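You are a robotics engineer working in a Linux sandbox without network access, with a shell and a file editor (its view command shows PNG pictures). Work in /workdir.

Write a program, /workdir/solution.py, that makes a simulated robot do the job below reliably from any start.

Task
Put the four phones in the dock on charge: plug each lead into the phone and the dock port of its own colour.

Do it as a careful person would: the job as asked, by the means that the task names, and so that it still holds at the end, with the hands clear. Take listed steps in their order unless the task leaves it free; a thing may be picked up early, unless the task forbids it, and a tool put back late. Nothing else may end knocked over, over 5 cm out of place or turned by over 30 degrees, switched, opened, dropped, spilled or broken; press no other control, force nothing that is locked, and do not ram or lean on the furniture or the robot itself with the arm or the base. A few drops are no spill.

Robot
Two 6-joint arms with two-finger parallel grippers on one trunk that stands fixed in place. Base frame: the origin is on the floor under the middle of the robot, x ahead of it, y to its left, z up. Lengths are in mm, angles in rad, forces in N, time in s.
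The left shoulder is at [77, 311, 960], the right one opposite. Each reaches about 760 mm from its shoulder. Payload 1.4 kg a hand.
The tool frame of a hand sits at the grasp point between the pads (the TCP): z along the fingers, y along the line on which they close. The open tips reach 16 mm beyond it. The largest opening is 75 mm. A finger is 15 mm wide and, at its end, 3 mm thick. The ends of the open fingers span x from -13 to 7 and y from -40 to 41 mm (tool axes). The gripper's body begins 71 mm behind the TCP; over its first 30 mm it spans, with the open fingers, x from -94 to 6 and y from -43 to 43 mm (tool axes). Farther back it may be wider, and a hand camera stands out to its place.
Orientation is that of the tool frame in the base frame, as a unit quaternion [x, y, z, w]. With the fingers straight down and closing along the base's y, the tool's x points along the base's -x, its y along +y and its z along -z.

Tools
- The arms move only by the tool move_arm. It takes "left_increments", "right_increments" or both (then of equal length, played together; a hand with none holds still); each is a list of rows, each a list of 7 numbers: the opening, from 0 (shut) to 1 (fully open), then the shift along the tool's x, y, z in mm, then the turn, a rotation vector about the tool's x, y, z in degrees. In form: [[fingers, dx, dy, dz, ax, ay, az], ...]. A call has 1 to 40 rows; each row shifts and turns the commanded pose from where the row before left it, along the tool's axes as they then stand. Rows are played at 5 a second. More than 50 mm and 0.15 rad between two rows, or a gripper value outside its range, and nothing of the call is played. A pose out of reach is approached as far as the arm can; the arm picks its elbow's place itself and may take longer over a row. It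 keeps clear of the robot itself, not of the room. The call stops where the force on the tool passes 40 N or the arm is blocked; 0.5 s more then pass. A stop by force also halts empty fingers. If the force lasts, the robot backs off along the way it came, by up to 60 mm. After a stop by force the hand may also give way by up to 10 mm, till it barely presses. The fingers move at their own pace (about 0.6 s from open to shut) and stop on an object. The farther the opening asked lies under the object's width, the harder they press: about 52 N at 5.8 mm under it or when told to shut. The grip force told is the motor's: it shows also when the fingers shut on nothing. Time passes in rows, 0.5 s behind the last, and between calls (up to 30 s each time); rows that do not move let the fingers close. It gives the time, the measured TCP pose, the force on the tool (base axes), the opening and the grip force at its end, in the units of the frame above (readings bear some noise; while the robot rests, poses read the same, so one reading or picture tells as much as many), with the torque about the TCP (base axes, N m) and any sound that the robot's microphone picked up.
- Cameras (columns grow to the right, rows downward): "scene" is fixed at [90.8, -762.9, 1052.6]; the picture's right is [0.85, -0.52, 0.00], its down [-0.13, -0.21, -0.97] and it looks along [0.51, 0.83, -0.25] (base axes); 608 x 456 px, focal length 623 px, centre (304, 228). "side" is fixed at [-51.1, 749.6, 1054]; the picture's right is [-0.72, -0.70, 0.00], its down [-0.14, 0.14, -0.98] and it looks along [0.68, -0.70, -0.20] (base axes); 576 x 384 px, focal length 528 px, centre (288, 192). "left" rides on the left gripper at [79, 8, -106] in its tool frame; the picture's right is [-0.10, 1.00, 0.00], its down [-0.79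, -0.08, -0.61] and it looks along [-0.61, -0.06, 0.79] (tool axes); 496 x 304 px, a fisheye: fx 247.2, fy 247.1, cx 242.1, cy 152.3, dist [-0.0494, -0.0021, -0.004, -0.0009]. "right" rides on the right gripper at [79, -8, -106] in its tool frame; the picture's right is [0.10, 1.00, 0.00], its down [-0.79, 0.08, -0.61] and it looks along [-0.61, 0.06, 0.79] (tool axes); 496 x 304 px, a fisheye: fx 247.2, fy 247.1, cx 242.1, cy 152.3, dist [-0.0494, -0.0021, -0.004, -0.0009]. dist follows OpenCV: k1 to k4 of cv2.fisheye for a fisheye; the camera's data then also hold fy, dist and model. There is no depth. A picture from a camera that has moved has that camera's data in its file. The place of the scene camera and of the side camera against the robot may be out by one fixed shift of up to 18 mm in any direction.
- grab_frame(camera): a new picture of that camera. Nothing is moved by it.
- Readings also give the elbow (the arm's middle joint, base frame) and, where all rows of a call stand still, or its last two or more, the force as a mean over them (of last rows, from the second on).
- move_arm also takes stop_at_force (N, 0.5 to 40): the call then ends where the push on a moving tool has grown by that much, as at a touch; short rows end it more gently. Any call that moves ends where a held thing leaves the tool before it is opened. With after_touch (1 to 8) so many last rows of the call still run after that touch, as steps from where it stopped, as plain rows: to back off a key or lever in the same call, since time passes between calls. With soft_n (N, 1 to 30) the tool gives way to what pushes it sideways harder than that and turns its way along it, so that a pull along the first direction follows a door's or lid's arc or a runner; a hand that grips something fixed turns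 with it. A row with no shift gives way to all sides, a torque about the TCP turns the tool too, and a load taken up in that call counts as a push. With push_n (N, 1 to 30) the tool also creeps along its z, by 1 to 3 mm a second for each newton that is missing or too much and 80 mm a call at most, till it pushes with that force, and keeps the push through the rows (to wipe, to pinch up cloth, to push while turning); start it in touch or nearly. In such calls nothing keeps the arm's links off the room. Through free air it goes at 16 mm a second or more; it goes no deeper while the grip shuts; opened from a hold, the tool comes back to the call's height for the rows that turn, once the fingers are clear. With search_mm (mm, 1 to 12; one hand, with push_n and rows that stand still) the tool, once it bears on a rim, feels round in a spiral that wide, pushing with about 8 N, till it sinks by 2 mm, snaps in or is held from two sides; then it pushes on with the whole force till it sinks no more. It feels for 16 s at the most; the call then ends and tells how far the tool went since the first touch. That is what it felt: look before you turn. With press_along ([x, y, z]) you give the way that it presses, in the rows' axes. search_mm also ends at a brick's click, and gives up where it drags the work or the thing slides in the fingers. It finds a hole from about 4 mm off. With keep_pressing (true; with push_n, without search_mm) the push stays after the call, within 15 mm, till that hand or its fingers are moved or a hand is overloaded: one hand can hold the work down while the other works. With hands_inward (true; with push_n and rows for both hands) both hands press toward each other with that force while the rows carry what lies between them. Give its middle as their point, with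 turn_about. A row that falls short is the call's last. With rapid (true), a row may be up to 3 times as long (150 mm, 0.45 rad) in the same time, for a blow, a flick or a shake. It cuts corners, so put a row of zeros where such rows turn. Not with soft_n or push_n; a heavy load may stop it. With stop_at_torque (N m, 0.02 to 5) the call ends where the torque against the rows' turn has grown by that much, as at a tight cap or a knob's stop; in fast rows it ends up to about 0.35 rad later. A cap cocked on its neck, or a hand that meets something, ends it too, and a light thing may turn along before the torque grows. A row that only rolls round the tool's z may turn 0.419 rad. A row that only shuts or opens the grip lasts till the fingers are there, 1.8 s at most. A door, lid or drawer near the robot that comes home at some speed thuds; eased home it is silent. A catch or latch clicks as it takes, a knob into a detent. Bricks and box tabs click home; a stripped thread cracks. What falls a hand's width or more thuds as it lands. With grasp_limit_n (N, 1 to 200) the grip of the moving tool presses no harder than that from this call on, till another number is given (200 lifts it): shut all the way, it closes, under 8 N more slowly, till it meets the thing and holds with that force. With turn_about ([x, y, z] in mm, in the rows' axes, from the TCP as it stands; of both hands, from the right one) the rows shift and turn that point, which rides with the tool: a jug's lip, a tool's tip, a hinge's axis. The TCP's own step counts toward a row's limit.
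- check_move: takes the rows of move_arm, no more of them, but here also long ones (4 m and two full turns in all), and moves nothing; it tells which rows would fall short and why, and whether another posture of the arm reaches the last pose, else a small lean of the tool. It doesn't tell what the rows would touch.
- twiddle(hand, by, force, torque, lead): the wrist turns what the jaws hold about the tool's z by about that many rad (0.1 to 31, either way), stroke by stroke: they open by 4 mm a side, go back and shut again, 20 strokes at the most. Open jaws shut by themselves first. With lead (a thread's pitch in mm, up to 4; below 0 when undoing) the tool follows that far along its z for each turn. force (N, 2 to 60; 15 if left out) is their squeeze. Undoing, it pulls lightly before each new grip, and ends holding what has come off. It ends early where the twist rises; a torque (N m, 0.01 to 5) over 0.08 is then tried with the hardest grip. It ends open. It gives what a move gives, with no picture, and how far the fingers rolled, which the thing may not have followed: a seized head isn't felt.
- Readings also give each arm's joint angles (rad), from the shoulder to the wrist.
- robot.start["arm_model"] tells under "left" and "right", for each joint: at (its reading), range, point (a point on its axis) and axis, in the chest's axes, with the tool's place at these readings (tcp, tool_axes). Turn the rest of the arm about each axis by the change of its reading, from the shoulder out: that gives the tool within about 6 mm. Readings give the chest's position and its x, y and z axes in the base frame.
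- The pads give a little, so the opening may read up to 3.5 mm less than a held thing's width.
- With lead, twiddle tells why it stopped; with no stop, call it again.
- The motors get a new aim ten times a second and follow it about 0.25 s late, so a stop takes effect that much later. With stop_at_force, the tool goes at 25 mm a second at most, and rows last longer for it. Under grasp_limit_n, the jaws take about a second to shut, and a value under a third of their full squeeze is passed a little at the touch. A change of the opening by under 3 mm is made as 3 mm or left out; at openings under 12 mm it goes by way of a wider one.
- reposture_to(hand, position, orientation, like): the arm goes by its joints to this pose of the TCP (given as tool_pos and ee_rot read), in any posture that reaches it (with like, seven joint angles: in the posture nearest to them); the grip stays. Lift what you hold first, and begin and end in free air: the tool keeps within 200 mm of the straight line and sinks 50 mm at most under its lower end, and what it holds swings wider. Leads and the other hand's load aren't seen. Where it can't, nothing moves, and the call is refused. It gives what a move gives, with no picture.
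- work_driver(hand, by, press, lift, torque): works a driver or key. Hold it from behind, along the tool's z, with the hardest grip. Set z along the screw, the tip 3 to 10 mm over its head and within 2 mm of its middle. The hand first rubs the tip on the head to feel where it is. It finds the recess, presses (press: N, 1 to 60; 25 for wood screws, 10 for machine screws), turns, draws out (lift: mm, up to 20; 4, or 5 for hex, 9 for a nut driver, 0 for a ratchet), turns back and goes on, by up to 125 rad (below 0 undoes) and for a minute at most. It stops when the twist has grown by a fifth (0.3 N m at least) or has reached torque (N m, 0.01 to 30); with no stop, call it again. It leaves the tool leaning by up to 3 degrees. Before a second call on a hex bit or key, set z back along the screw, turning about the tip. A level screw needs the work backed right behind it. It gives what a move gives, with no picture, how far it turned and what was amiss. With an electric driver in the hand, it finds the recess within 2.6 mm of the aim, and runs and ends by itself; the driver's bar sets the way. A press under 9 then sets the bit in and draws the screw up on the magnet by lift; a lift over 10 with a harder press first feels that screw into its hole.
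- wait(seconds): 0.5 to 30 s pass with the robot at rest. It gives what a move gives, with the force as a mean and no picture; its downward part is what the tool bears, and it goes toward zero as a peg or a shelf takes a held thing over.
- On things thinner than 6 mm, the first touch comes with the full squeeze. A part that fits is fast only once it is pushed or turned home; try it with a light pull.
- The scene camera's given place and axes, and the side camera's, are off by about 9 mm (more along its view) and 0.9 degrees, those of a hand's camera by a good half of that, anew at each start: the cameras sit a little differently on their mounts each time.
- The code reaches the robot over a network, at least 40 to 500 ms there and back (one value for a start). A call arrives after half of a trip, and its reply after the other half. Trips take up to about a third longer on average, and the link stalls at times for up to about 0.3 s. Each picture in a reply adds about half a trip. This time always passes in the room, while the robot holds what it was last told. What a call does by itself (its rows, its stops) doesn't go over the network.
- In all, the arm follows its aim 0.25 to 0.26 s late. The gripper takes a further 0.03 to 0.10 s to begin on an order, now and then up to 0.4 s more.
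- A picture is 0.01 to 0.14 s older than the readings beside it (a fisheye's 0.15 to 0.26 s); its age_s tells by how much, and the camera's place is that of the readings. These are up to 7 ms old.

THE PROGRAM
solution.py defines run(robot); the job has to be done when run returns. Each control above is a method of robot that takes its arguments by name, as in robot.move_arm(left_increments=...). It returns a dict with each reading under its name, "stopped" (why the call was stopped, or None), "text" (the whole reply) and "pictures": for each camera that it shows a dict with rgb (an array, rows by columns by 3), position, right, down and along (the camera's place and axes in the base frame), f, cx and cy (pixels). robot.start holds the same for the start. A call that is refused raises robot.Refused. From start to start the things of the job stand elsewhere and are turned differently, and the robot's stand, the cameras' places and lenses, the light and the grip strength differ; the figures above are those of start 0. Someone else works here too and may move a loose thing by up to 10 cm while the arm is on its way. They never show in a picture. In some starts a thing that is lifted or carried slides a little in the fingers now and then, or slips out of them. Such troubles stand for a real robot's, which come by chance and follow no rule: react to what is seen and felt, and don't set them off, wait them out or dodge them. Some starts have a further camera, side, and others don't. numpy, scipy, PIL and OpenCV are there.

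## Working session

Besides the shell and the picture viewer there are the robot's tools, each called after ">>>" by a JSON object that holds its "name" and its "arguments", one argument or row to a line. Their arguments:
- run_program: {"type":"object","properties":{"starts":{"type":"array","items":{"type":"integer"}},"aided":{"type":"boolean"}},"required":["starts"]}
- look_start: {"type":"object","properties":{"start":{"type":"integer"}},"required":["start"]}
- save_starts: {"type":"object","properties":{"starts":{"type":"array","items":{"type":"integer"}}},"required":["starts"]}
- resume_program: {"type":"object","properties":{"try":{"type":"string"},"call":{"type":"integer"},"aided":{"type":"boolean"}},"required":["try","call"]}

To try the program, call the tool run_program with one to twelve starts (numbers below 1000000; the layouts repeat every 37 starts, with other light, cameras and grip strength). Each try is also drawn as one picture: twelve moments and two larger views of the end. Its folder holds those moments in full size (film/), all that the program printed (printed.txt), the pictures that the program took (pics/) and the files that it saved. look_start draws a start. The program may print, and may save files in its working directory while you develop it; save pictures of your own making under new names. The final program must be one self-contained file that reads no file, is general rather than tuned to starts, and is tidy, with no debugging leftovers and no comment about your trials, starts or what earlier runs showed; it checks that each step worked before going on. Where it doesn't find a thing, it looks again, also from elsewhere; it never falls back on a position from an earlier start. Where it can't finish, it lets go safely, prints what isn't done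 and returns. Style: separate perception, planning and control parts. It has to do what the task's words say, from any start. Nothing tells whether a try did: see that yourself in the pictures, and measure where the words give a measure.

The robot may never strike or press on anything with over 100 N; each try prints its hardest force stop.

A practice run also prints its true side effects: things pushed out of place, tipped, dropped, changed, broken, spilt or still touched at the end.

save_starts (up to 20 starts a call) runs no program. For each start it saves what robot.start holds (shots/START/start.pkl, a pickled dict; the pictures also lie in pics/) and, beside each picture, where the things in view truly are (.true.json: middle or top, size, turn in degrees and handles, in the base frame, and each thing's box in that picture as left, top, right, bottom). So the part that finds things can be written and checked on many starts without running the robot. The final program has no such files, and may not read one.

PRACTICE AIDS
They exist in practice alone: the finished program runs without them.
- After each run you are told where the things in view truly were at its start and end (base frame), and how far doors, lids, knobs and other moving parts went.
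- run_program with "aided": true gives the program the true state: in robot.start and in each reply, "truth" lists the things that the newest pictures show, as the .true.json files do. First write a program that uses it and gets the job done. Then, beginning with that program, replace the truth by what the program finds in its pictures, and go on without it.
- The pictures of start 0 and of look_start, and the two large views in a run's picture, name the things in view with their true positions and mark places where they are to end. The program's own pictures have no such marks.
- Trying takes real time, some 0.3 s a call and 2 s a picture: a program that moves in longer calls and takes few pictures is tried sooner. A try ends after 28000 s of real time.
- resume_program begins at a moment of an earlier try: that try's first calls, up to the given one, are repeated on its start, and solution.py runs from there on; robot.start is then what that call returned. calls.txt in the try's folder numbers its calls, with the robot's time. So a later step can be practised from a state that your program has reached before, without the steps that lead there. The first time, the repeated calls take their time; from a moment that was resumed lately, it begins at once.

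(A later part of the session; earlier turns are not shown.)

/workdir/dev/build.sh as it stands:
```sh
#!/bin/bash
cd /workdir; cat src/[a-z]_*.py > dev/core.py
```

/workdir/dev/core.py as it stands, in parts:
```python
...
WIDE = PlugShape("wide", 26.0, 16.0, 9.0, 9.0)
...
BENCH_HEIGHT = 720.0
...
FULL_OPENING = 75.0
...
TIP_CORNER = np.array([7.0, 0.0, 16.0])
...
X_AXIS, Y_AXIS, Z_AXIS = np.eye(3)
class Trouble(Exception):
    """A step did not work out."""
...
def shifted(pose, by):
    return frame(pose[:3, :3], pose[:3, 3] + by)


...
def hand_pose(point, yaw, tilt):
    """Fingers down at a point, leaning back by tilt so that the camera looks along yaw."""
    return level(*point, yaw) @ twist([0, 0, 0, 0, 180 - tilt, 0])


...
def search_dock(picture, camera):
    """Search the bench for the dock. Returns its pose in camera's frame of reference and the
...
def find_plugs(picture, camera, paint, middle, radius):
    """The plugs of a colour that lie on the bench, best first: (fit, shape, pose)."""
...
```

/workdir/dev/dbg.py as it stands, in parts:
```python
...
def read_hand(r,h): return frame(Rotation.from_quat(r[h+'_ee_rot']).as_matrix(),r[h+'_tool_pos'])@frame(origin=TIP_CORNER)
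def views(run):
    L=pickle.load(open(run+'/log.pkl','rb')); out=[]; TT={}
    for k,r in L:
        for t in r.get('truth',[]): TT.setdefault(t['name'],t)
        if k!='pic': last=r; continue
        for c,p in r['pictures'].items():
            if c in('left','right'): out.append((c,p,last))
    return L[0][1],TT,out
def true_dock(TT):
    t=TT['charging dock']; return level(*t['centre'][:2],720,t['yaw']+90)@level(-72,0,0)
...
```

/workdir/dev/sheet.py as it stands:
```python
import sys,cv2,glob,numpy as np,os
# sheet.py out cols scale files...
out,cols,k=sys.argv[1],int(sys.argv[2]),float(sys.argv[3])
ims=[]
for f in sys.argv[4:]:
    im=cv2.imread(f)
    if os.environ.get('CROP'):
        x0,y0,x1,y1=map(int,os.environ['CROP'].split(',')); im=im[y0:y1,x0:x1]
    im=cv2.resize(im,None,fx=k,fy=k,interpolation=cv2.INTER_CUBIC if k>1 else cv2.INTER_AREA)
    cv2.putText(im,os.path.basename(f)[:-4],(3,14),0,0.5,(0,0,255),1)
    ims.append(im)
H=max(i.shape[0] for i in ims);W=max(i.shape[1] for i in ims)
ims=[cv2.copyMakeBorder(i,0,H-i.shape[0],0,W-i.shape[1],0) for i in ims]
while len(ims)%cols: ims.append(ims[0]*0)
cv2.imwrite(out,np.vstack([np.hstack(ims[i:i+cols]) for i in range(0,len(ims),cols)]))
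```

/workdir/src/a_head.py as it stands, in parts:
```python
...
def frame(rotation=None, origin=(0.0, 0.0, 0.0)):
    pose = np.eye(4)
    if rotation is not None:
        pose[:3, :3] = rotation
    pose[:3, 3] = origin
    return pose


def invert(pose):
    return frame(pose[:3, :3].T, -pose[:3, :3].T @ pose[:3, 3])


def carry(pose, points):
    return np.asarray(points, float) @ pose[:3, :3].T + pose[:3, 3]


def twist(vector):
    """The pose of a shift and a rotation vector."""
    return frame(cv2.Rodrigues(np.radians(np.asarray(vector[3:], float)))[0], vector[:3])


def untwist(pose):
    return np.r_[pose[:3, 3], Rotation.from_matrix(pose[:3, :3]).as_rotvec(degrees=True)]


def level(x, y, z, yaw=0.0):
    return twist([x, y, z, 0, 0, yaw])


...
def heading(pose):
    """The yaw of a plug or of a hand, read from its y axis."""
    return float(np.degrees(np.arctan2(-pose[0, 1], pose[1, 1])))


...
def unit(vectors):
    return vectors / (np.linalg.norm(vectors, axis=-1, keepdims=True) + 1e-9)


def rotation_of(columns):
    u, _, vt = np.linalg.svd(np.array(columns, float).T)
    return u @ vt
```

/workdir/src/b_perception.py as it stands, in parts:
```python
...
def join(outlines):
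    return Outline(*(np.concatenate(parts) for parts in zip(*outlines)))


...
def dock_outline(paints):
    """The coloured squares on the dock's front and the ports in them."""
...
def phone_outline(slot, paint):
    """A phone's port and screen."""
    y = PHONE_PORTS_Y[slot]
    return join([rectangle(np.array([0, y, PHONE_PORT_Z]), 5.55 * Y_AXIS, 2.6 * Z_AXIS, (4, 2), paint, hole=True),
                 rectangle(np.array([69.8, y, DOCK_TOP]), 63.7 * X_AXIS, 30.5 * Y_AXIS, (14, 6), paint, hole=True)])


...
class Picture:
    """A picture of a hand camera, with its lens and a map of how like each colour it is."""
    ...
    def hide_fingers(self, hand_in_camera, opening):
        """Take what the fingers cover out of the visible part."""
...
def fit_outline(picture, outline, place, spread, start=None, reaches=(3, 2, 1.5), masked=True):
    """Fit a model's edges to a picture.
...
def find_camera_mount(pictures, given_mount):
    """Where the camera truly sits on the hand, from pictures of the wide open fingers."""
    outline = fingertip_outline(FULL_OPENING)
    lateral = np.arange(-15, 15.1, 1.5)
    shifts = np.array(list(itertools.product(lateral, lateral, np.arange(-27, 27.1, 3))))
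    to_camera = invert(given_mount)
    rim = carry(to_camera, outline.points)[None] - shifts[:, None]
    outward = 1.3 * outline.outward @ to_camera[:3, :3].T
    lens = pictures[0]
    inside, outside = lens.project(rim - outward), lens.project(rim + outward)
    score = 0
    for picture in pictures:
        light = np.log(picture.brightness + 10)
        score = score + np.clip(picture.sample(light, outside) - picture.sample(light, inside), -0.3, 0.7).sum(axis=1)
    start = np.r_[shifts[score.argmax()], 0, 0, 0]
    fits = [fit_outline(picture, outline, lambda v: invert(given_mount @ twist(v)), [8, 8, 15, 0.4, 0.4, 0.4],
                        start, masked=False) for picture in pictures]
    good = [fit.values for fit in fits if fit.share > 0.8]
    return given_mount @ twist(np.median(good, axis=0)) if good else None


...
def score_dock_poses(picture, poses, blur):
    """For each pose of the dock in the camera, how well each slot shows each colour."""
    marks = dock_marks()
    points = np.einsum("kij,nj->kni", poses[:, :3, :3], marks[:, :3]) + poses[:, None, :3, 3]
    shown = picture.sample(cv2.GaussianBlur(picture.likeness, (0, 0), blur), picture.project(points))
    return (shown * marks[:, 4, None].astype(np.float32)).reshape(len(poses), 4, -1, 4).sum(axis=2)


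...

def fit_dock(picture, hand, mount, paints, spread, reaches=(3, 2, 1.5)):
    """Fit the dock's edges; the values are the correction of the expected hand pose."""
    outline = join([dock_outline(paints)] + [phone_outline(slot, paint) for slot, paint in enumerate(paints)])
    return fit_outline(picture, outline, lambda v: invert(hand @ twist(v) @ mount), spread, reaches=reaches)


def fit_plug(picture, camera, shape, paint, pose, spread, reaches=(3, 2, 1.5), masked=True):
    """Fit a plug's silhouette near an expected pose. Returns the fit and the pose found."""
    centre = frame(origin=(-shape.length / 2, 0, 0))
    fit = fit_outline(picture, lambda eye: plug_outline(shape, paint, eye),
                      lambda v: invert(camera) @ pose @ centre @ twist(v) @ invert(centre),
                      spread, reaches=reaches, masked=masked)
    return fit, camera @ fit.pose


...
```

```bash
cd /workdir; tail -39 runs/007_start29/out.txt | cut -c1-150
```

```text
2 2.0 [ 1.  0.  2.  1. -1. -1.] [ 0.   1.6  1.8 -0.3 -1.9 -1.2] [399.2 150.1 858.9]
2 4.0 [ 3.  4.  2.  3.  2. -1.] [ 3.4  3.3  3.1  0.9  1.2 -2.3] [398.1 149.9 857.9]
2 6.0 [ 6.  4. 12. -6.  2. -1.] [ 5.6  3.1 14.9 -7.7  3.2 -0.2] [395.9 150.4 855.2]
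2 8.0 [10.  6. 11. -1.  7.  4.] [ 9.2  6.9 10.3 -0.8  6.8  3.4] [395.3 149.7 854.8]
2 10.0 [10.  9. 11.  8.  7. 11.] [ 9.3  8.5 12.2  7.1  5.5 11.4] [392.8 150.4 853.1]
2 12.0 [13. 11. 14.  6. 11. 11.] [12.2 10.7 15.1  6.   9.1 11.9] [391.7 150.4 851.7]
2 14.0 [15. 11. 16.  8. 14. 11.] [13.2 11.1 18.4  5.8 11.8 10.6] [390.7 151.1 850.7]
0 14.0 [15. 11. 16.  8. 14. 11.] [13.4 11.3 18.1  5.9 11.9 10.9] [390.7 151.  850.7]
0 14.0 [15. 11. 16.  8. 14. 11.] [13.4 11.3 18.1  5.9 11.9 10.9] [390.7 151.  850.7]
0 14.0 [15. 11. 16.  8. 14. 11.] [13.7 11.4 17.9  6.  12.  11.1] [390.7 150.9 850.7]
-2 12.0 [12. 13. 14.  8. 13. 11.] [12.4 13.5 14.3  8.4 13.7 11.6] [391.5 151.3 850.9]
-2 10.0 [10. 11. 11.  6.  9. 11.] [ 9.1 11.  12.7  5.   7.2 10.9] [393.  150.7 852.3]
-2 8.0 [ 8.  9.  7. 10.  7. 11.] [ 7.3  9.1  8.3  9.3  7.7 10.9] [394.  151.  853.9]
-2 6.0 [ 8.  2. 12. -1.  7.  4.] [ 6.5  1.5 13.8 -1.6  5.5  4.7] [395.2 150.6 855.7]
-2 4.0 [8. 4. 5. 3. 7. 4.] [6.5 2.7 5.2 3.1 4.5 4.6] [396.8 149.6 857.4]
-2 2.0 [ 5. -3.  7. -1.  2.  6.] [ 3.4 -1.6  7.9  0.8  0.9  4.1] [397.  150.1 858.2]
-2 0.0 [ 1. -1. -2.  3. -0.  4.] [ 0.4 -0.3 -2.5  4.6  0.   2.7] [399.8 149.8 860.5]
-2 -2.0 [ 3. -3.  0. -1.  6.  4.] [ 2.4 -2.4 -0.1 -0.1  5.7  4.8] [400.3 149.7 861. ]
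-2 -4.0 [-2. -5.  0. -4. -5. -3.] [-1.9 -4.7 -1.5 -1.2 -4.8 -3.7] [401.1 149.5 862.1]
-2 -6.0 [ -2.  -8.   0. -11.  -5.  -3.] [ -3.9  -9.9   3.7 -13.3  -6.5  -4.6] [402.6 149.3 863.3]
0 -6.0 [ -4.  -8.   0. -11.  -5.  -5.] [ -4.7  -9.3   2.3 -11.7  -4.6  -3.7] [402.9 149.8 863.4]
0 -6.0 [ -4.  -8.   0. -11.  -5.  -5.] [ -4.8  -9.    1.9 -11.7  -4.7  -3.8] [403.  149.8 863.4]
10 4.0 [ 3. -5. 16. -6.  2. -3.] [ 2.4 -5.4 16.4 -6.2  1.8 -3.7] [396.3 151.4 857.6]
0 4.0 [ 3. -5. 16. -6.  2. -3.] [ 2.5 -5.7 16.7 -6.2  1.8 -3.6] [396.2 151.4 857.6]
-1 3.0 [ 3. -3.  9. -4.  2. -3.] [ 2.4 -4.4 10.9 -4.3  0.8 -3.8] [397.5 150.6 858.7]
-1 2.0 [ 5. -3.  9. -2.  2. -3.] [ 2.9 -3.9  8.9 -2.7  1.  -3.3] [397.7 150.3 859. ]
-1 1.0 [ 5.  0.  2. -1.  2. -3.] [ 3.4  0.2  1.8  0.4  1.3 -2.8] [398.9 149.5 859.4]
-1 0.0 [ 1.  2. -3.  1.  2. -3.] [ 1.3  2.1 -2.7  0.9  1.5 -3.2] [400.4 149.7 860. ]
-1 -1.0 [-2. -5.  2. -2. -3. -3.] [-2.4 -5.8  4.  -3.4 -6.  -3.6] [399.9 150.1 861. ]
-10 -11.0 [ -7. -10. -12.  -4.  -7.  -7.] [ -9.1  -9.4 -11.   -4.9  -8.5  -7.9] [406.1 149.5 866.8]
0 -11.0 [ -9. -10. -12.  -4.  -7.  -7.] [ -9.1  -9.4 -11.   -4.9  -8.5  -7.9] [406.1 149.5 866.8]
1 -10.0 [ -7. -10. -10.  -4.  -7.  -7.] [ -7.5  -9.  -11.1  -4.9  -7.7  -6.4] [405.9 149.  866.7]
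1 -9.0 [ -7. -10.  -7.  -9.  -7.  -7.] [-7.9 -9.  -7.8 -8.2 -7.9 -6.8] [405.6 149.3 866. ]
1 -8.0 [ -6. -10.  -5.  -9.  -7.  -7.] [-6.9 -8.2 -4.8 -9.8 -8.9 -7.4] [404.7 149.2 864.9]
1 -7.0 [ -4. -12.  -2.  -9.  -8.  -7.] [-5.4 -9.8 -2.3 -7.7 -7.2 -5.9] [403.5 149.4 864.6]
1 -6.0 [ -4. -12.  -2.  -9.  -7.  -7.] [ -5.2 -10.1  -1.9  -7.8  -7.1  -5.8] [403.4 149.4 864.6]
1 -5.0 [ -4. -10.   2. -13.  -7.  -7.] [ -4.8  -9.3   1.1 -11.6  -6.9  -5.5] [403.1 149.4 863.7]
1 -4.0 [-2. -5. -2. -8. -3. -7.] [-2.1 -6.1 -0.2 -9.8 -3.8 -7.2] [402.7 149.1 862.9]
1 -3.0 [-1. -7.  5. -9. -3. -7.] [ -2.2  -6.5   5.8 -10.6  -3.9  -6.8] [401.  150.  861.3]
```

```bash
cd /workdir; cat > src/c_model.py <<'E'
# ======================================================================================
# Model of an arm
# ======================================================================================

class Chain:
    """An arm's kinematics as its motors read them: joint angles to hand pose in the base frame."""

    JOINTS = [0, 1, 3, 4, 5, 6]
    STIFFNESS = np.array([280.0, 300.0, 300.0, 15.0, 11.0, 10.0]) * 1000  # N mm / rad

    def __init__(self, start, side):
        model = start["arm_model"][side]
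        chest = np.array(start["chest position"])
        self.rest = np.array(model["at"])[self.JOINTS]
        self.limits = np.array(model["range"])[self.JOINTS]
        self.points = np.array(model["point"])[self.JOINTS] + chest
        self.axes = unit(np.array(model["axis"])[self.JOINTS])
        self.hand = frame(rotation_of(model["tool_axes"]), model["tcp"] + chest) @ frame(origin=TIP_CORNER)

    def forward(self, angles):
        """The hand pose and its Jacobian."""
        pose, points, axes = np.eye(4), [], []
        for point, axis, angle in zip(self.points, self.axes, angles - self.rest):
            points.append(carry(pose, point))
            axes.append(pose[:3, :3] @ axis)
            turn = cv2.Rodrigues(axis * angle)[0]
            pose = pose @ frame(turn, point - turn @ point)
        pose = pose @ self.hand
        return pose, np.c_[np.cross(axes, pose[:3, 3] - points), axes].T

    def inverse(self, target, angles):
        """The joint angles for a hand pose, found from angles near them, and by how much they miss it."""
        lever = np.repeat([1.0, 200.0], 3)
        for _ in range(30):
            pose, jacobian = self.forward(angles)
            turn = cv2.Rodrigues(target[:3, :3] @ pose[:3, :3].T)[0].ravel()
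            miss = np.r_[target[:3, 3] - pose[:3, 3], turn] * lever
            if np.linalg.norm(miss) < 0.003:
                break
            jacobian *= lever[:, None]
            step = np.linalg.solve(jacobian.T @ jacobian + 4 * np.eye(6), jacobian.T @ miss)
            angles = np.clip(angles + step * min(1.0, 0.4 / np.abs(step).max()), *self.limits.T)
        return angles, np.linalg.norm(miss)


class Calibration:
    """Where the hand truly is against the dock, given the joint readings: a Kalman filter.

    Its state is the dock's place and yaw in the base frame, the offsets of the joints, the
    offset of the hand, and a passing offset of the hand that fades as the arm moves on.
    """

    DOCK, JOINTS, HAND, PASSING = slice(0, 4), slice(4, 10), slice(10, 16), slice(16, 22)
    PASSING_SPREAD = np.repeat([1.5, 0.6], 3)

    def __init__(self, chain, dock):
        self.chain = chain
        self.state = np.r_[dock[:3, 3], heading(dock), np.zeros(18)]
        spread = np.r_[25, 25, 3, 7, 1.5, 1.5, 1.5, 3, 3, 3, 3, 3, 3, 1, 1, 1, self.PASSING_SPREAD]
        self.covariance = np.diag(spread ** 2.0)

    @property
    def dock(self):
        return level(*self.state[self.DOCK])

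    def hand(self, angles, state=None):
        state = self.state if state is None else state
        arm = self.chain.forward(angles + np.radians(state[self.JOINTS]))[0]
        return invert(level(*state[self.DOCK])) @ arm @ twist(state[self.HAND] + state[self.PASSING])

    def angles(self, hand, near):
        """The readings at which the hand has this pose, and by how much they miss it."""
        offsets = np.radians(self.state[self.JOINTS])
        target = self.dock @ hand @ invert(twist(self.state[self.HAND] + self.state[self.PASSING]))
        angles, miss = self.chain.inverse(target, near + offsets)
        return angles - offsets, miss

    def slopes(self, angles):
        back = invert(self.hand(angles))
        return np.stack([untwist(back @ self.hand(angles, self.state + 0.01 * step)) / 0.01
                         for step in np.eye(len(self.state))], axis=1)

    def doubt(self, angles):
        """The covariance of the hand's pose, in its own axes."""
        slopes = self.slopes(angles)
        return slopes @ self.covariance @ slopes.T

    def travel(self, distance):
        fading = np.ones(len(self.state))
        fading[self.PASSING] = np.exp(-distance / 200)
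        self.state *= fading
        self.covariance *= np.outer(fading, fading)
        self.covariance[self.PASSING, self.PASSING] += np.diag((1 - fading[self.PASSING] ** 2) * self.PASSING_SPREAD ** 2)

    def absorb(self, angles, hand, information):
        """Take in a measured pose of the hand, with the information in it (in the hand's axes)."""
        before = self.state.copy()
        for _ in range(2):
            slopes = self.slopes(angles)
            surprise = untwist(invert(self.hand(angles)) @ hand) + slopes @ (self.state - before)
            shared = self.covariance @ slopes.T
            gain = shared @ np.linalg.solve(np.eye(6) + information @ slopes @ shared, information)
            self.state = before + gain @ surprise
        self.covariance -= gain @ shared.T
        self.covariance = (self.covariance + self.covariance.T) / 2

E
python3 - <<'E'
s=open('/workdir/src/b_perception.py').read()
a=s.index('def fit_dock('); b=s.index('def fit_plug(')
s=s[:a]+'''def fit_dock(picture, hand, mount, paints, doubt):
    """Fit the dock's edges; the values are the correction of the expected hand pose, whose
    covariance is doubt."""
    outline = join([dock_outline(paints)] + [phone_outline(slot, paint) for slot, paint in enumerate(paints)])
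    spread = 2 * np.sqrt(np.diag(doubt)) + 0.3

    def place(values):
        return invert(hand @ twist(values) @ mount)

    fit = fit_outline(picture, outline, place, spread)
    start, scatter = np.zeros(6), np.linalg.cholesky(doubt + 1e-4 * np.eye(6))
    if fit.share < 0.6:
        random = np.random.default_rng(0)
        for size, blur in ((1.3, 3.0), (0.5, 1.5), (0.2, 0.8)):
            trials = start + size * random.normal(size=(1500, 6)) @ scatter.T
            shown = score_dock_poses(picture, np.array([place(trial) for trial in trials]), blur)
            start = trials[shown[:, np.arange(4), paints].sum(axis=1).argmax()]
        fit = max(fit, fit_outline(picture, outline, place, spread, start, (5, 3, 2, 1.5)), key=lambda f: f.inliers)
    return fit


'''+s[b:]
open('/workdir/src/b_perception.py','w').write(s)
E
bash dev/build.sh
cat > dev/t14.py <<'E'
from dbg import *
for s in (10,31,29):
    st,TT,vs=views(f'runs/005_start{s}'); D=true_dock(TT)
    for h in ('left','right'):
        given=invert(read_hand(st,h))@Picture(st['pictures'][h]).read_pose
        vv=[(Picture(p),r) for c,p,r in vs if c==h]
        M=find_camera_mount([Picture(st['pictures'][h]),vv[0][0],vv[1][0]],given)
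        ch=Chain(st,h); cal=Calibration(ch,D@level(8,-7,0,3)); last=None
        print(s,h)
        for pic,r in vv:
            pic.hide_fingers(invert(M),r[h+'_gripper_width'])
            q,_=ch.inverse(read_hand(r,h),np.array(r[h+'_joint angles'])[Chain.JOINTS]); H=cal.hand(q)
            if last is not None: d=untwist(invert(last)@H); cal.travel(np.linalg.norm(d[:3])+3*np.linalg.norm(d[3:])); H=cal.hand(q)
            t=time.time(); C=cal.doubt(q); f=fit_dock(pic,H,M,(0,1,2,3),C)
            if f.share>.4 and f.inliers>25: cal.absorb(q,H@twist(f.values),f.information)
            last=cal.hand(q)
            print('  ',last[:3,3].round(0),untwist(invert(H)@last).round(1),np.sqrt(np.diag(C)).round(1),f.inliers,round(f.share,2),round(time.time()-t,1))
        print('   dock err',untwist(invert(D)@cal.dock),cal.state[4:16])
E
python3 dev/t14.py 2>&1 | head -48
```

```text
10 left
   [-92. 257. 195.] [  4.1 -11.7  -1.6  -0.6   1.4  -0.2] [42.6 31.2 13.9  3.7  3.8  7.6] 120 0.42 0.2
   [-18. 133. 203.] [-7.5  5.7 -0.1 -0.4  0.7  0.1] [5.6 4.1 4.2 0.8 0.8 0.7] 125 0.44 0.2
   [ -3. 279. 123.] [ 1.8 -0.1 -0.6 -0.2 -0.2 -0.1] [2.9 2.8 2.1 0.8 0.7 0.6] 118 0.54 0.2
   [ 80. 302.  91.] [0. 0. 0. 0. 0. 0.] [2.7 2.6 2.6 0.9 0.8 0.7] 19 0.32 0.2
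   [150. 282.  92.] [0. 0. 0. 0. 0. 0.] [3.8 3.5 3.5 1.1 1.  0.8] 1 0.01 0.2
   [ -0. 326.  61.] [0. 0. 0. 0. 0. 0.] [2.8 2.8 2.8 1.  1.  0.8] 54 0.3 0.2
   [-40. 251.  39.] [ 0.9 -0.7  0.8  0.2 -0.1 -0. ] [2.6 2.2 2.9 0.8 0.8 0.7] 88 0.57 0.2
   [-68. 168.  69.] [ 0.1  0.9  0.2  0.3 -0.4  0.4] [1.9 2.2 1.9 0.7 0.7 0.6] 182 0.73 0.0
   [-48. 167.  24.] [-0.  -1.2  0.8  0.  -0.   0.2] [1.1 1.  1.2 0.4 0.4 0.4] 138 0.74 0.0
   [-46. 128.  50.] [ 1.3  0.7 -0.1  0.   0.1 -0. ] [1.1 1.  1.1 0.4 0.5 0.4] 198 0.79 0.0
   [-49.  88.  23.] [ 0.4  0.   0.6 -0.  -0.5  0.1] [1.1 1.  1.  0.4 0.4 0.4] 167 0.87 0.0
   [-42.  46.  47.] [ 0.4  0.2  0.3 -0.1  0.3  0.1] [1.1 1.  1.1 0.4 0.4 0.4] 211 0.78 0.0
   [-58.  87.  29.] [ 1.  -0.2  0.1  0.7 -0.5 -0. ] [2.  1.9 1.6 0.6 0.7 0.6] 97 0.72 0.0
   [-57.  87.  27.] [ 0.3 -0.8  0.2 -0.5  0.1  0.4] [2.  2.  1.7 0.6 0.6 0.6] 87 0.78 0.0
   [-58.   9. 102.] [ 0.8  0.6  1.2 -0.2  0.  -0.1] [1.7 1.6 1.7 0.6 0.6 0.6] 241 0.74 0.0
   [-23.  27.  20.] [ 0.9 -0.5  0.2  0.1  0.   0.3] [1.4 1.4 1.4 0.5 0.5 0.5] 206 0.84 0.0
   [-22.  28.  18.] [ 1.5 -2.2 -1.8  0.3 -0.1  0.3] [0.7 0.7 0.7 0.3 0.3 0.3] 196 0.77 0.0
   dock err [-8.44  4.9  -0.99  0.    0.    0.28] [-0.16 -0.19  0.25  1.9   0.07 -2.34  0.37  0.13 -0.06  0.24 -0.41  0.32]
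10 right
   [-107. -242.  191.] [-24.1 -12.5   9.   -2.7   2.7   1.2] [40.8 31.1 13.5  3.7  3.8  7.6] 169 0.54 0.2
   [ -20. -133.  201.] [ 5.7  1.2 -4.2  0.4 -0.1  0.2] [5.3 4.5 3.6 0.7 0.7 0.6] 164 0.52 0.2
   [  -1. -281.  123.] [ 2.3 -0.4 -0.6  0.2 -0.3  0.1] [2.7 2.9 2.  0.7 0.7 0.6] 137 0.54 0.2
   [  79. -301.   92.] [-0.2  1.  -0.8 -0.1 -0.1 -0.3] [2.6 2.6 2.5 0.8 0.8 0.7] 38 0.46 0.2
   [ 148. -283.   92.] [0. 0. 0. 0. 0. 0.] [2.1 2.3 2.8 0.7 0.7 0.6] 7 0.04 0.2
   [  -3. -326.   60.] [ 0.7  0.7 -0.4 -0.4  0.2  0.3] [2.  2.2 2.3 0.8 0.8 0.7] 75 0.41 0.2
   [ -42. -250.   40.] [-0.7 -0.1  0.7  0.1  0.  -0.2] [1.8 1.5 2.2 0.6 0.6 0.6] 128 0.68 0.0
   [ -71. -170.   66.] [ 0.1 -0.5  0.8 -0.   0.2 -0.2] [1.8 1.9 1.7 0.6 0.7 0.6] 218 0.82 0.0
   [ -51. -170.   23.] [ 0.1 -0.4  0.4  0.1 -0.1 -0.1] [1.1 1.  1.1 0.4 0.4 0.4] 149 0.83 0.0
   [ -49. -130.   45.] [ 1.6 -0.5  0.2  0.1 -0.1  0. ] [1.1 1.  1.1 0.4 0.5 0.4] 200 0.78 0.0
   [-52. -90.  22.] [ 0.1 -0.6  0.4  0.1  0.1  0. ] [1.1 1.  1.  0.4 0.4 0.4] 156 0.8 0.0
   [-47. -50.  45.] [ 0.3 -0.3  1.   0.2 -0.1 -0. ] [1.1 1.  1.  0.4 0.5 0.4] 199 0.76 0.0
   [-60. -92.  25.] [ 0.9  0.4  0.4 -0.3 -0.5  0. ] [1.9 1.8 1.6 0.6 0.6 0.6] 116 0.64 0.0
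   [-64. -91.  25.] [ 0.9 -0.5  0.1  0.2  0.2 -0.3] [2.  1.9 1.7 0.6 0.6 0.6] 122 0.82 0.0
   [-60. -13.  97.] [-0.3 -0.6  1.6  0.3  0.2  0.2] [1.7 1.6 1.6 0.6 0.6 0.6] 244 0.75 0.0
   [-25. -30.  13.] [ 1.  -0.4  0.6  0.   0.1 -0.2] [1.4 1.4 1.4 0.5 0.5 0.5] 193 0.8 0.0
   [-25. -31.  15.] [ 1.5  2.4 -1.9 -0.4 -0.  -0.3] [0.7 0.7 0.7 0.3 0.4 0.3] 197 0.75 0.0
   dock err [-10.39   6.46  -1.44   0.     0.    -0.75] [-0.64  0.05  0.62  1.95 -2.35  3.94 -0.11  0.6  -0.03  0.12 -0.58  0.32]
31 left
   [-154.  138.  195.] [ -2.7 -13.9  -0.5  -1.8   0.3  -4.9] [33.8 34.7 12.1  3.7  3.8  7.6] 194 0.58 0.2
   [-21. 127. 202.] [ 0.6 -4.7 -2.1 -0.3  0.4 -0.3] [2.3 6.6 3.2 0.6 0.7 0.6] 178 0.54 0.2
   [ -3. 279. 120.] [ 3.2  0.9  0.1 -0.5  0.  -0.3] [3.  2.8 1.9 0.7 0.7 0.6] 126 0.58 0.2
   [ 78. 299.  91.] [0. 0. 0. 0. 0. 0.] [2.5 2.4 2.4 0.8 0.8 0.7] 19 0.25 0.2
   [148. 280.  92.] [0. 0. 0. 0. 0. 0.] [3.5 3.5 3.2 0.9 1.1 0.8] 3 0.02 0.2
   [ -3. 327.  59.] [0. 0. 0. 0. 0. 0.] [2.8 2.7 2.5 0.9 1.  0.8] 67 0.37 0.2
   [-44. 248.  39.] [ 0.1 -1.4  0.9  0.4  0.  -0.1] [2.5 2.3 2.7 0.8 0.8 0.8] 100 0.61 0.0
   [-69. 163.  70.] [ 0.2  0.4 -0.2  0.3  0.   0.2] [1.9 1.8 1.9 0.6 0.7 0.6] 206 0.75 0.0
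   [-51. 163.  26.] [-0.5 -0.6  0.2 -0.  -0.1  0.1] [1.1 1.  1.2 0.4 0.4 0.4] 121 0.8 0.0
```

```bash
cd /workdir; cat > src/e_control.py <<'E'
# ======================================================================================
# Control
# ======================================================================================

class Arm:
    """One arm with its gripper and camera, moved by true hand poses in the dock frame."""

    def __init__(self, robot, side):
        self.robot, self.side = robot, side
        self.sign = 1 if side == "left" else -1
        self.chain = Chain(robot.start, side)
        self.calibration = Calibration(self.chain, level(0, 0, BENCH_HEIGHT))
        self.paints = None
        self.opening = FULL_OPENING
        self.note(robot.start)
        self.command = self.read
        self.mount = self.given_mount = invert(self.read) @ Picture(robot.start["pictures"][side]).read_pose

    def note(self, reply):
        tool = frame(Rotation.from_quat(reply[self.side + "_ee_rot"]).as_matrix(), reply[self.side + "_tool_pos"])
        self.read = tool @ frame(origin=TIP_CORNER)
        self.angles = self.chain.inverse(self.read, np.array(reply[self.side + "_joint angles"])[Chain.JOINTS])[0]
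        self.width = reply[self.side + "_gripper_width"]

    @property
    def hand(self):
        return self.calibration.hand(self.angles)

    @property
    def camera(self):
        return self.hand @ self.mount

    def reading_for(self, hand):
        return self.chain.forward(self.calibration.angles(hand, self.angles)[0])[0]

    def rows_through(self, readings, speed):
        rows, to_tool = [], frame(origin=-TIP_CORNER)
        for start, end in zip([self.command] + readings, readings):
            move = untwist(invert(start @ to_tool) @ end @ to_tool)
            count = 1 + int(max(np.linalg.norm(move[:3]), 5.5 * np.linalg.norm(move[3:])) / (speed / 5))
            shift, turn = move[:3] / count, move[3:] / count
            for _ in range(count):
                rows.append([self.opening / FULL_OPENING, *shift.tolist(), *turn.tolist()])
                shift = shift @ twist([0, 0, 0, *turn])[:3, :3]
        return rows

    def play(self, readings, speed=100, rest=1, **options):
        """Send the arm through poses as its motors read them. Tells whether nothing held it up."""
        rows = self.rows_through(readings, speed) + [[self.opening / FULL_OPENING] + [0.0] * 6] * rest
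        for first in range(0, len(rows), 40):
            before = self.read
            reply = self.robot.move_arm(**{self.side + "_increments": rows[first:first + 40]}, **options)
            self.note(reply)
            moved = untwist(invert(before) @ self.read)
            self.calibration.travel(np.linalg.norm(moved[:3]) + 3 * np.linalg.norm(moved[3:]))
            if reply["stopped"] or "out of reach" in reply["text"]:
                self.command = self.read
                return False
        if readings:
            self.command = readings[-1]
        return True

    def move(self, *hands, speed=200, **options):
        if not self.play([self.reading_for(hand) for hand in hands], speed, **options):
            raise Trouble(f"the {self.side} arm was held up on its way")

    def can_reach(self, *hands):
        if any(self.calibration.angles(hand, self.angles)[1] > 0.5 for hand in hands):
            return False
        rows = self.rows_through([self.reading_for(hand) for hand in hands], 1e5)
        return "fall short" not in self.robot.check_move(**{self.side + "_increments": rows})["text"]

    def set_opening(self, opening):
        self.opening = opening
        self.play([], rest=3)

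    def settle(self, hand, point=(0, 0, 0), tolerance=(1.0, 1.0, 1.0), tries=5):
        """Work off the joints' lag until a point of the hand is where this pose puts it."""
        for _ in range(tries):
            miss = carry(hand, point) - carry(self.hand, point)
            if np.all(np.abs(miss) < tolerance) and np.linalg.norm(untwist(invert(hand) @ self.hand)[3:]) < 1.2:
                return True
            self.play([self.reading_for(hand) @ invert(self.read) @ self.command])
        return False

    def snap(self):
        return Picture(self.robot.grab_frame(camera=self.side)["pictures"][self.side])

    def look(self):
        """Take a picture; if it shows the dock, learn from it where the hand is."""
        picture = self.snap()
        picture.hide_fingers(invert(self.mount), self.width)
        self.sighting = None
        if self.paints:
            hand = self.hand
            fit = fit_dock(picture, hand, self.mount, self.paints, self.calibration.doubt(self.angles))
            if fit.share > 0.4 and fit.inliers > 40:
                self.calibration.absorb(self.angles, hand @ twist(fit.values), fit.information)
                self.sighting = fit
        return picture


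def locate_dock(arm):
    """Find where the camera sits on the hand, then find the dock and calibrate the arm on it."""
    arm.opening = FULL_OPENING
    pictures = []
    for x, y, z, yaw, tilt in ((330, 90, 200, 0, 15), (380, 200, 220, -25, 15), (380, -20, 220, 10, 5), (420, 120, 250, 0, 0)):
        arm.calibration, arm.paints = Calibration(arm.chain, level(0, 0, BENCH_HEIGHT)), None
        arm.move(hand_pose((x, arm.sign * y, z), arm.sign * yaw, tilt), rest=2)
        pictures.append(arm.snap())
        mount = find_camera_mount(pictures, arm.given_mount)
        if mount is None:
            continue
        arm.mount = mount
        pictures[-1].hide_fingers(invert(mount), arm.width)
        found = search_dock(pictures[-1], arm.read @ mount)
        if found is None:
            continue
        arm.calibration, arm.paints = Calibration(arm.chain, found[0]), found[1]
        sightings = []
        for x, y, z, yaw, tilt in ((-20, 30, 140, 0, 10), (-10, 60, 90, 20, 25), (-15, 190, 90, -25, 10)):
            arm.move(hand_pose((x, arm.sign * y, z), arm.sign * yaw, tilt), rest=2)
            pictures.append(arm.look())
            sightings.append(arm.sighting)
        if all(sightings) and max(fit.share for fit in sightings) > 0.6:
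            mount = find_camera_mount(pictures, arm.given_mount)
            arm.mount = arm.mount if mount is None else mount
            return
    raise Trouble(f"the {arm.side} camera did not find the dock")


def touch_bench(arm, hand):
    """Lower the fingertips from a little above this pose till they stand on the bench."""
    above = shifted(hand, 5 * Z_AXIS)
    arm.move(above, speed=100)
    arm.settle(above)
    offset = invert(arm.read) @ arm.command
    for height in np.arange(1.0, -14, -2.0):
        arm.play([arm.reading_for(shifted(hand, height * Z_AXIS)) @ offset], speed=30)
        if arm.hand[2, 3] - height > 2.2:
            return
    raise Trouble("the fingers did not meet the bench")

E
bash dev/build.sh
cat > dev/harness.py <<'E'
"""dev only: wraps the robot to log every call"""
import sys,pickle,time,traceback
sys.path.insert(0,'/workdir/dev')
import core
from core import *
np.set_printoptions(precision=2,suppress=True,linewidth=220)
OUT=[None]
def P(*a):
    if OUT[0] is None: OUT[0]=open('out.txt','w')
    print(*a,file=OUT[0],flush=True)
class Spy:
    def __init__(s,robot):
        s.robot=robot; s.start=robot.start; s.Refused=robot.Refused; s.n=0; s.T={}; s.last=robot.start; s.upd(robot.start); s.t0=time.time(); s.pics=0
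    def upd(s,r):
        for t in r.get('truth',[]): s.T[t['name']]=t
    def __getattr__(s,name):
        f=getattr(s.robot,name)
        def g(**k):
            r=f(**k); s.n+=1; s.upd(r)
            if 'left_tool_pos' in r: s.last=r
            if r.get('stopped') or 'out of reach' in r['text'] and name=='move_arm': P('   !!',s.n,r.get('stopped'),[l for l in r['text'].split('\n') if 'reach' in l])
            return r
        return g
    def show(s,name):
        t=s.T.get(name,{}); return f"{t.get('centre')} yaw {t.get('yaw')} tilt {t.get('tilt')}"
def dump(name,obj):
    pickle.dump(obj,open(name+'.pkl','wb'))
def keep(arm,picture,tag,**more):
    """save a picture with the arm's state"""
    dump('%03d_%s'%(arm.robot.n,tag),dict(rgb=picture.rgb.astype(np.uint8),data=picture.data,hand=arm.hand,mount=arm.mount,width=arm.width,read=arm.read,angles=arm.angles,truth=dict(arm.robot.T),**more))
_init=Picture.__init__
def init(self,data): _init(self,data); self.data=data
Picture.__init__=init
def pose6(T): return np.r_[T[:3,3],Rotation.from_matrix(T[:3,:3]).as_euler('ZYX',degrees=True)]
def hand6(H): return np.r_[H[:3,3],Rotation.from_matrix(H[:3,:3]@np.diag([-1,1,-1])).as_euler('ZYX',degrees=True)]
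def freeze(name,arms,**more):
    rs=[a.robot for a in arms]
    for a in arms: a.robot=None
    dump(name,dict(arms=arms,n=rs[0].n,**more))
    for a,r in zip(arms,rs): a.robot=r
    P('frozen',name,'at call',rs[0].n)
def thaw(path,spy):
    d=pickle.load(open(path,'rb'))
    for a in d['arms']: a.robot=spy
    spy.n=d['n']; return d
E
cat > solution.py <<'E'
import sys; sys.path.insert(0,'/workdir/dev')
from harness import *
def run(robot):
    robot=Spy(robot); L,R=Arm(robot,'left'),Arm(robot,'right'); a=L
    R.move(hand_pose((330,-400,230),0,10))
    locate_dock(a); P('dock',a.calibration.state[:16],a.paints,untwist(invert(a.given_mount)@a.mount),time.time()-robot.t0)
    a.move(hand_pose((110,290,110),0,10),rest=2); pic=a.look(); keep(a,pic,'survey')
    ps=find_plugs(pic,a.camera,1,(100,300),200)
    for f,s,p in ps: P(s.name,f.share,f.inliers,pose6(p))
    f,shape,plug=[e for e in ps if e[1] is WIDE][0]
    def grasp_pose(plug): return hand_pose((*carry(plug,[-shape.length+4,0,0])[:2],0),heading(plug),30)
    a.opening=32; G=grasp_pose(plug)
    a.move(shifted(G,[0,0,28]),rest=2); pic=a.look(); keep(a,pic,'hover')
    f,plug=fit_plug(pic,a.camera,shape,1,plug,[6,6,1,1,1,8],(7,4,2,1.5)); P('hover',f.share,f.inliers,pose6(plug))
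    G=grasp_pose(plug); touch_bench(a,G); P('touch',hand6(a.hand),hand6(G),robot.last['left_force'])
    a.play([],rest=1); pic=a.look(); keep(a,pic,'touch')
    plug=shifted(plug,[0,0,a.hand[2,3]+shape.height/2-plug[2,3]])
    f,plug=fit_plug(pic,a.camera,shape,1,plug,[4,4,.3,1,1,4],(5,3,2,1.5)); P('touched',f.share,f.inliers,pose6(plug))
    a.set_opening(0); P('width',a.width,hand6(a.hand))
    held=invert(a.hand)@plug; P('held',untwist(held))
    flat=invert(hand_pose((0,0,0),0,30))
    e=pose6(invert(flat)@held); P('in flat',e); held=flat@level(e[0],0,e[2])@twist([0,0,0,0,e[4],0])
    a.move(shifted(a.hand,[0,0,25]),speed=60,rest=2); pic=a.look(); keep(a,pic,'lifted',held=held)
    f,p=fit_plug(pic,a.mount,shape,1,held,[1.5,.5,.5,.5,2,1.5],masked=False); P('lifted',f.share,f.inliers,f.values)
    port=level(0,82,22)
    def at(x,y=0,z=0): return port@level(x-shape.tip,y,z)@invert(held)
    a.move(at(-25,170,8),at(-25,35,8),speed=100,rest=2); pic=a.look(); keep(a,pic,'grey',held=held)
    f,p=fit_plug(pic,a.mount,shape,1,held,[1.5,.5,.5,.5,2,1.5],masked=False); P('grey',f.share,f.inliers,f.values)
    tip=carry(held,[shape.tip,0,0])
    a.move(at(-8),speed=60); a.settle(at(-8),tip)
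    freeze('port',[L,R],held=held)
    for i in range(8):
        a.play([],rest=1); pre=carry(a.hand,tip); pic=a.look(); post=carry(a.hand,tip); keep(a,pic,'port',held=held)
        raw=carry(invert(a.sighting.pose)@invert(a.mount),tip)
        f,p=fit_plug(pic,a.mount,shape,1,held,[1.5,.5,.5,.5,2,1.5],masked=False)
        P(robot.n,'tip',pre,post,raw,a.sighting.inliers,'plug',f.inliers,f.values)
        d=np.random.uniform(-1.5,1.5,3); a.play([shifted(a.command,d)]); P('   step',d)
    P(time.time()-robot.t0)
E
```

```text
(no output)
```

>>> {"name": "run_program", "arguments": {
  "starts": [10],
  "aided": true
}}

```text
start 10: the program crashed; ended at 11 s after 9 calls; force stops 0; side effects: none; picture: runs/008_start10/film.png
truly, at the start (base frame, mm): yellow lead middle [439.0, 392.0, 722.0]; wide yellow plug middle [527.0, 392.0, 724.0], turned -104.0 degrees; slim yellow plug middle [517.0, 351.0, 724.0], turned -104.0 degrees; purple lead middle [445.0, 279.0, 722.0]; wide purple plug middle [531.0, 293.0, 724.0], turned -94.0 degrees; slim purple plug middle [529.0, 251.0, 724.0], turned -94.0 degrees; green lead middle [424.0, -238.0, 722.0]; wide green plug middle [509.0, -215.0, 724.0], turned -88.0 degrees; slim green plug middle [511.0, -257.0, 724.0], turned -88.0 degrees; orange lead middle [457.0, -323.0, 722.0]; wide orange plug middle [542.0, -300.0, 724.0], turned -89.0 degrees; slim orange plug middle [543.0, -342.0, 724.0], turned -89.0 degrees; orange phone middle [501.0, -126.0, 771.0], turned -88.0 degrees; green phone middle [498.0, -44.0, 771.0], turned -88.0 degrees; purple phone middle [496.0, 38.0, 771.0], turned -88.0 degrees; charging dock middle [500.0, -3.0, 748.0], turned -88.0 degrees
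truly, at the end (base frame, mm): yellow lead middle [439.0, 392.0, 722.0]; wide yellow plug middle [527.0, 392.0, 724.0], turned -104.0 degrees; slim yellow plug middle [517.0, 351.0, 724.0], turned -104.0 degrees; purple lead middle [445.0, 279.0, 722.0]; wide purple plug middle [531.0, 293.0, 724.0], turned -94.0 degrees; slim purple plug middle [529.0, 251.0, 724.0], turned -94.0 degrees; green lead middle [424.0, -238.0, 722.0]; wide green plug middle [509.0, -215.0, 724.0], turned -88.0 degrees; slim green plug middle [511.0, -257.0, 724.0], turned -88.0 degrees; orange lead middle [457.0, -323.0, 722.0]; wide orange plug middle [542.0, -300.0, 724.0], turned -89.0 degrees; slim orange plug middle [543.0, -342.0, 724.0], turned -89.0 degrees; yellow phone middle [493.0, 120.0, 771.0], turned -88.0 degrees; purple phone middle [496.0, 38.0, 771.0], turned -88.0 degrees; green phone middle [498.0, -44.0, 771.0], turned -88.0 degrees; charging dock middle [500.0, -3.0, 748.0], turned -88.0 degrees
truly, parts that move: curing lamp key slides from 0 (shut) to 2 (open) mm: -0 at the start, -0 to -0 on the way, -0 at the end
Traceback (most recent call last):
  File "solution.py", line 6, in run
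    locate_dock(a); P('dock',a.calibration.state[:16],a.paints,untwist(invert(a.given_mount)@a.mount),time.time()-robot.t0)
    ~~~~~~~~~~~^^^
  File "/workdir/dev/core.py", line 687, in locate_dock
    raise Trouble(f"the {arm.side} camera did not find the dock")
core.Trouble: the left camera did not find the dock
```

```bash
cd /workdir; ls runs/008_start10/pics; cat runs/008_start10/pics/*4_left.json | head -30; python3 dev/sheet.py v/a.png 2 1.2 $(ls runs/008_start10/pics/*left.png | tail -4)
```

```text
000_left.json
000_left.png
000_right.json
000_right.png
000_scene.json
000_scene.png
000_side.json
000_side.png
004_left.json
004_left.png
006_left.json
006_left.png
008_left.json
008_left.png
011_left.json
011_left.png
{"position": [225.7, 97.2, 1019.5], "right": [0.097, 0.995, 0.0238], "down": [0.6021, -0.0776, 0.7946], "along": [0.7926, -0.0628, -0.6066], "f": 247.2, "cx": 242.1, "cy": 152.3, "fy": 247.1, "dist": [-0.0494, -0.0021, -0.004, -0.0009], "model": "fisheye", "age_s": 0.157}
```

View /workdir/v/a.png

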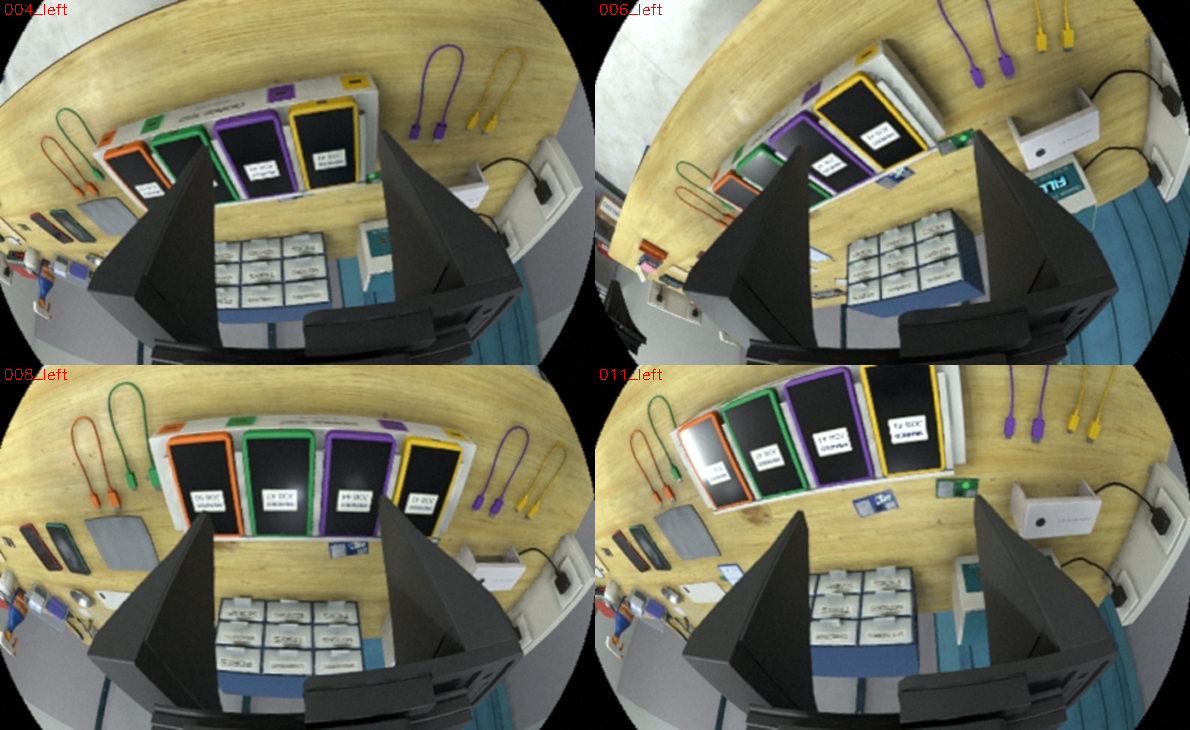

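```bash
cd /workdir; cat >> dev/dbg.py <<'E'
def load_pic(path):
    d=json.load(open(path[:-4]+'.json')); d['rgb']=cv2.imread(path)[...,::-1].copy(); return Picture(d)
E
cat > dev/t15.py <<'E'
from dbg import *
import core
st=pickle.load(open('shots/10/start.pkl','rb')); h='left'
given=invert(read_hand(st,h))@Picture(st['pictures'][h]).read_pose
ps=[load_pic(f) for f in sorted(glob.glob('runs/008_start10/pics/*left.png'))]
fo=core.fit_outline
def spy(*a,**k):
    f=fo(*a,**k); print('     ',f.values,f.inliers,round(f.share,2)); return f
core.fit_outline=spy
for n in range(1,5):
    M=find_camera_mount(ps[1:n+1],given); print(n,M is not None)
    if M is not None:
        p=ps[n]; p.hide_fingers(invert(M),75); print(search_dock(p,p.read_pose@invert(given)@M))
M=find_camera_mount(ps[:1],given)
E
python3 dev/t15.py; ls shots/10/pics
```

```text
      [-1.6   1.57 17.72 -0.   -0.03  0.14] 22 0.52
1 False
      [-1.6   1.57 17.72 -0.   -0.03  0.14] 22 0.52
      [-1.63  1.34 17.81 -0.07 -0.04  0.06] 32 0.76
2 False
      [-1.6   1.57 17.72 -0.   -0.03  0.14] 22 0.52
      [-1.63  1.34 17.81 -0.07 -0.04  0.06] 32 0.76
      [-1.6   1.38 17.93 -0.03 -0.06  0.13] 23 0.55
3 False
      [-1.6   1.57 17.72 -0.   -0.03  0.14] 22 0.52
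      [-1.63  1.34 17.81 -0.07 -0.04  0.06] 32 0.76
      [-1.6   1.38 17.93 -0.03 -0.06  0.13] 23 0.55
      [-1.66  1.47 17.74 -0.02 -0.05  0.13] 42 1.0
4 True
None
      [-1.65  1.43 17.74 -0.04 -0.05  0.06] 41 0.98
000_left.json
000_left.png
000_left.true.json
000_right.json
000_right.png
000_right.true.json
000_scene.json
000_scene.png
000_scene.true.json
000_side.json
000_side.png
000_side.true.json
```

```bash
cd /workdir; python3 - <<'E'
s=open('src/b_perception.py').read()
s=s.replace('''    good = [fit.values for fit in fits if fit.share > 0.8]
    return given_mount @ twist(np.median(good, axis=0)) if good else None''','''    best = max(fit.share for fit in fits)
    good = [fit.values for fit in fits if fit.share > 0.8 * best]
    return given_mount @ twist(np.median(good, axis=0)) if best > 0.6 else None''')
open('src/b_perception.py','w').write(s)
s=open('src/e_control.py').read()
s=s.replace('''    pictures = []
    for x, y, z, yaw, tilt in ((330, 90, 200, 0, 15), (380, 200, 220, -25, 15), (380, -20, 220, 10, 5), (420, 120, 250, 0, 0)):''','''    pictures = [Picture(arm.robot.start["pictures"][arm.side])]
    for x, y, z, yaw, tilt in ((330, 90, 200, 0, 15), (330, -20, 220, 0, 20), (380, 120, 200, -10, 25), (300, 200, 240, -15, 10)):''')
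open('src/e_control.py','w').write(s)
E
bash dev/build.sh
```

```text
(no output)
```

>>> {"name": "run_program", "arguments": {
  "starts": [10],
  "aided": true
}}

```text
start 10: the program ran to its end; ended at 51 s after 54 calls; force stops 0; side effects: ch purple lead a is still touched; picture: runs/009_start10/film.png
truly, at the start (base frame, mm): yellow lead middle [439.0, 392.0, 722.0]; wide yellow plug middle [527.0, 392.0, 724.0], turned -104.0 degrees; slim yellow plug middle [517.0, 351.0, 724.0], turned -104.0 degrees; purple lead middle [445.0, 279.0, 722.0]; wide purple plug middle [531.0, 293.0, 724.0], turned -94.0 degrees; slim purple plug middle [529.0, 251.0, 724.0], turned -94.0 degrees; green lead middle [424.0, -238.0, 722.0]; wide green plug middle [509.0, -215.0, 724.0], turned -88.0 degrees; slim green plug middle [511.0, -257.0, 724.0], turned -88.0 degrees; orange lead middle [457.0, -323.0, 722.0]; wide orange plug middle [542.0, -300.0, 724.0], turned -89.0 degrees; slim orange plug middle [543.0, -342.0, 724.0], turned -89.0 degrees; orange phone middle [501.0, -126.0, 771.0], turned -88.0 degrees; green phone middle [498.0, -44.0, 771.0], turned -88.0 degrees; purple phone middle [496.0, 38.0, 771.0], turned -88.0 degrees; charging dock middle [500.0, -3.0, 748.0], turned -88.0 degrees
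truly, at the end (base frame, mm): yellow lead middle [439.0, 392.0, 722.0]; wide yellow plug middle [527.0, 392.0, 724.0], turned -104.0 degrees; slim yellow plug middle [517.0, 351.0, 724.0], turned -104.0 degrees; purple lead middle [321.0, 67.0, 724.0]; wide purple plug middle [400.0, 72.0, 738.0], turned -88.0 degrees; slim purple plug middle [375.0, 136.0, 724.0], turned -34.0 degrees; green lead middle [424.0, -238.0, 722.0]; wide green plug middle [509.0, -215.0, 724.0], turned -88.0 degrees; slim green plug middle [511.0, -257.0, 724.0], turned -88.0 degrees; orange lead middle [457.0, -323.0, 722.0]; wide orange plug middle [542.0, -300.0, 724.0], turned -89.0 degrees; slim orange plug middle [543.0, -342.0, 724.0], turned -89.0 degrees; purple phone middle [496.0, 38.0, 771.0], turned -88.0 degrees; yellow phone middle [493.0, 120.0, 771.0], turned -88.0 degrees; charging dock middle [500.0, -3.0, 748.0], turned -88.0 degrees; green phone middle [498.0, -44.0, 771.0], turned -88.0 degrees
truly, parts that move: curing lamp key slides from 0 (shut) to 2 (open) mm: -0 at the start, -0 to -0 on the way, -0 at the end
```

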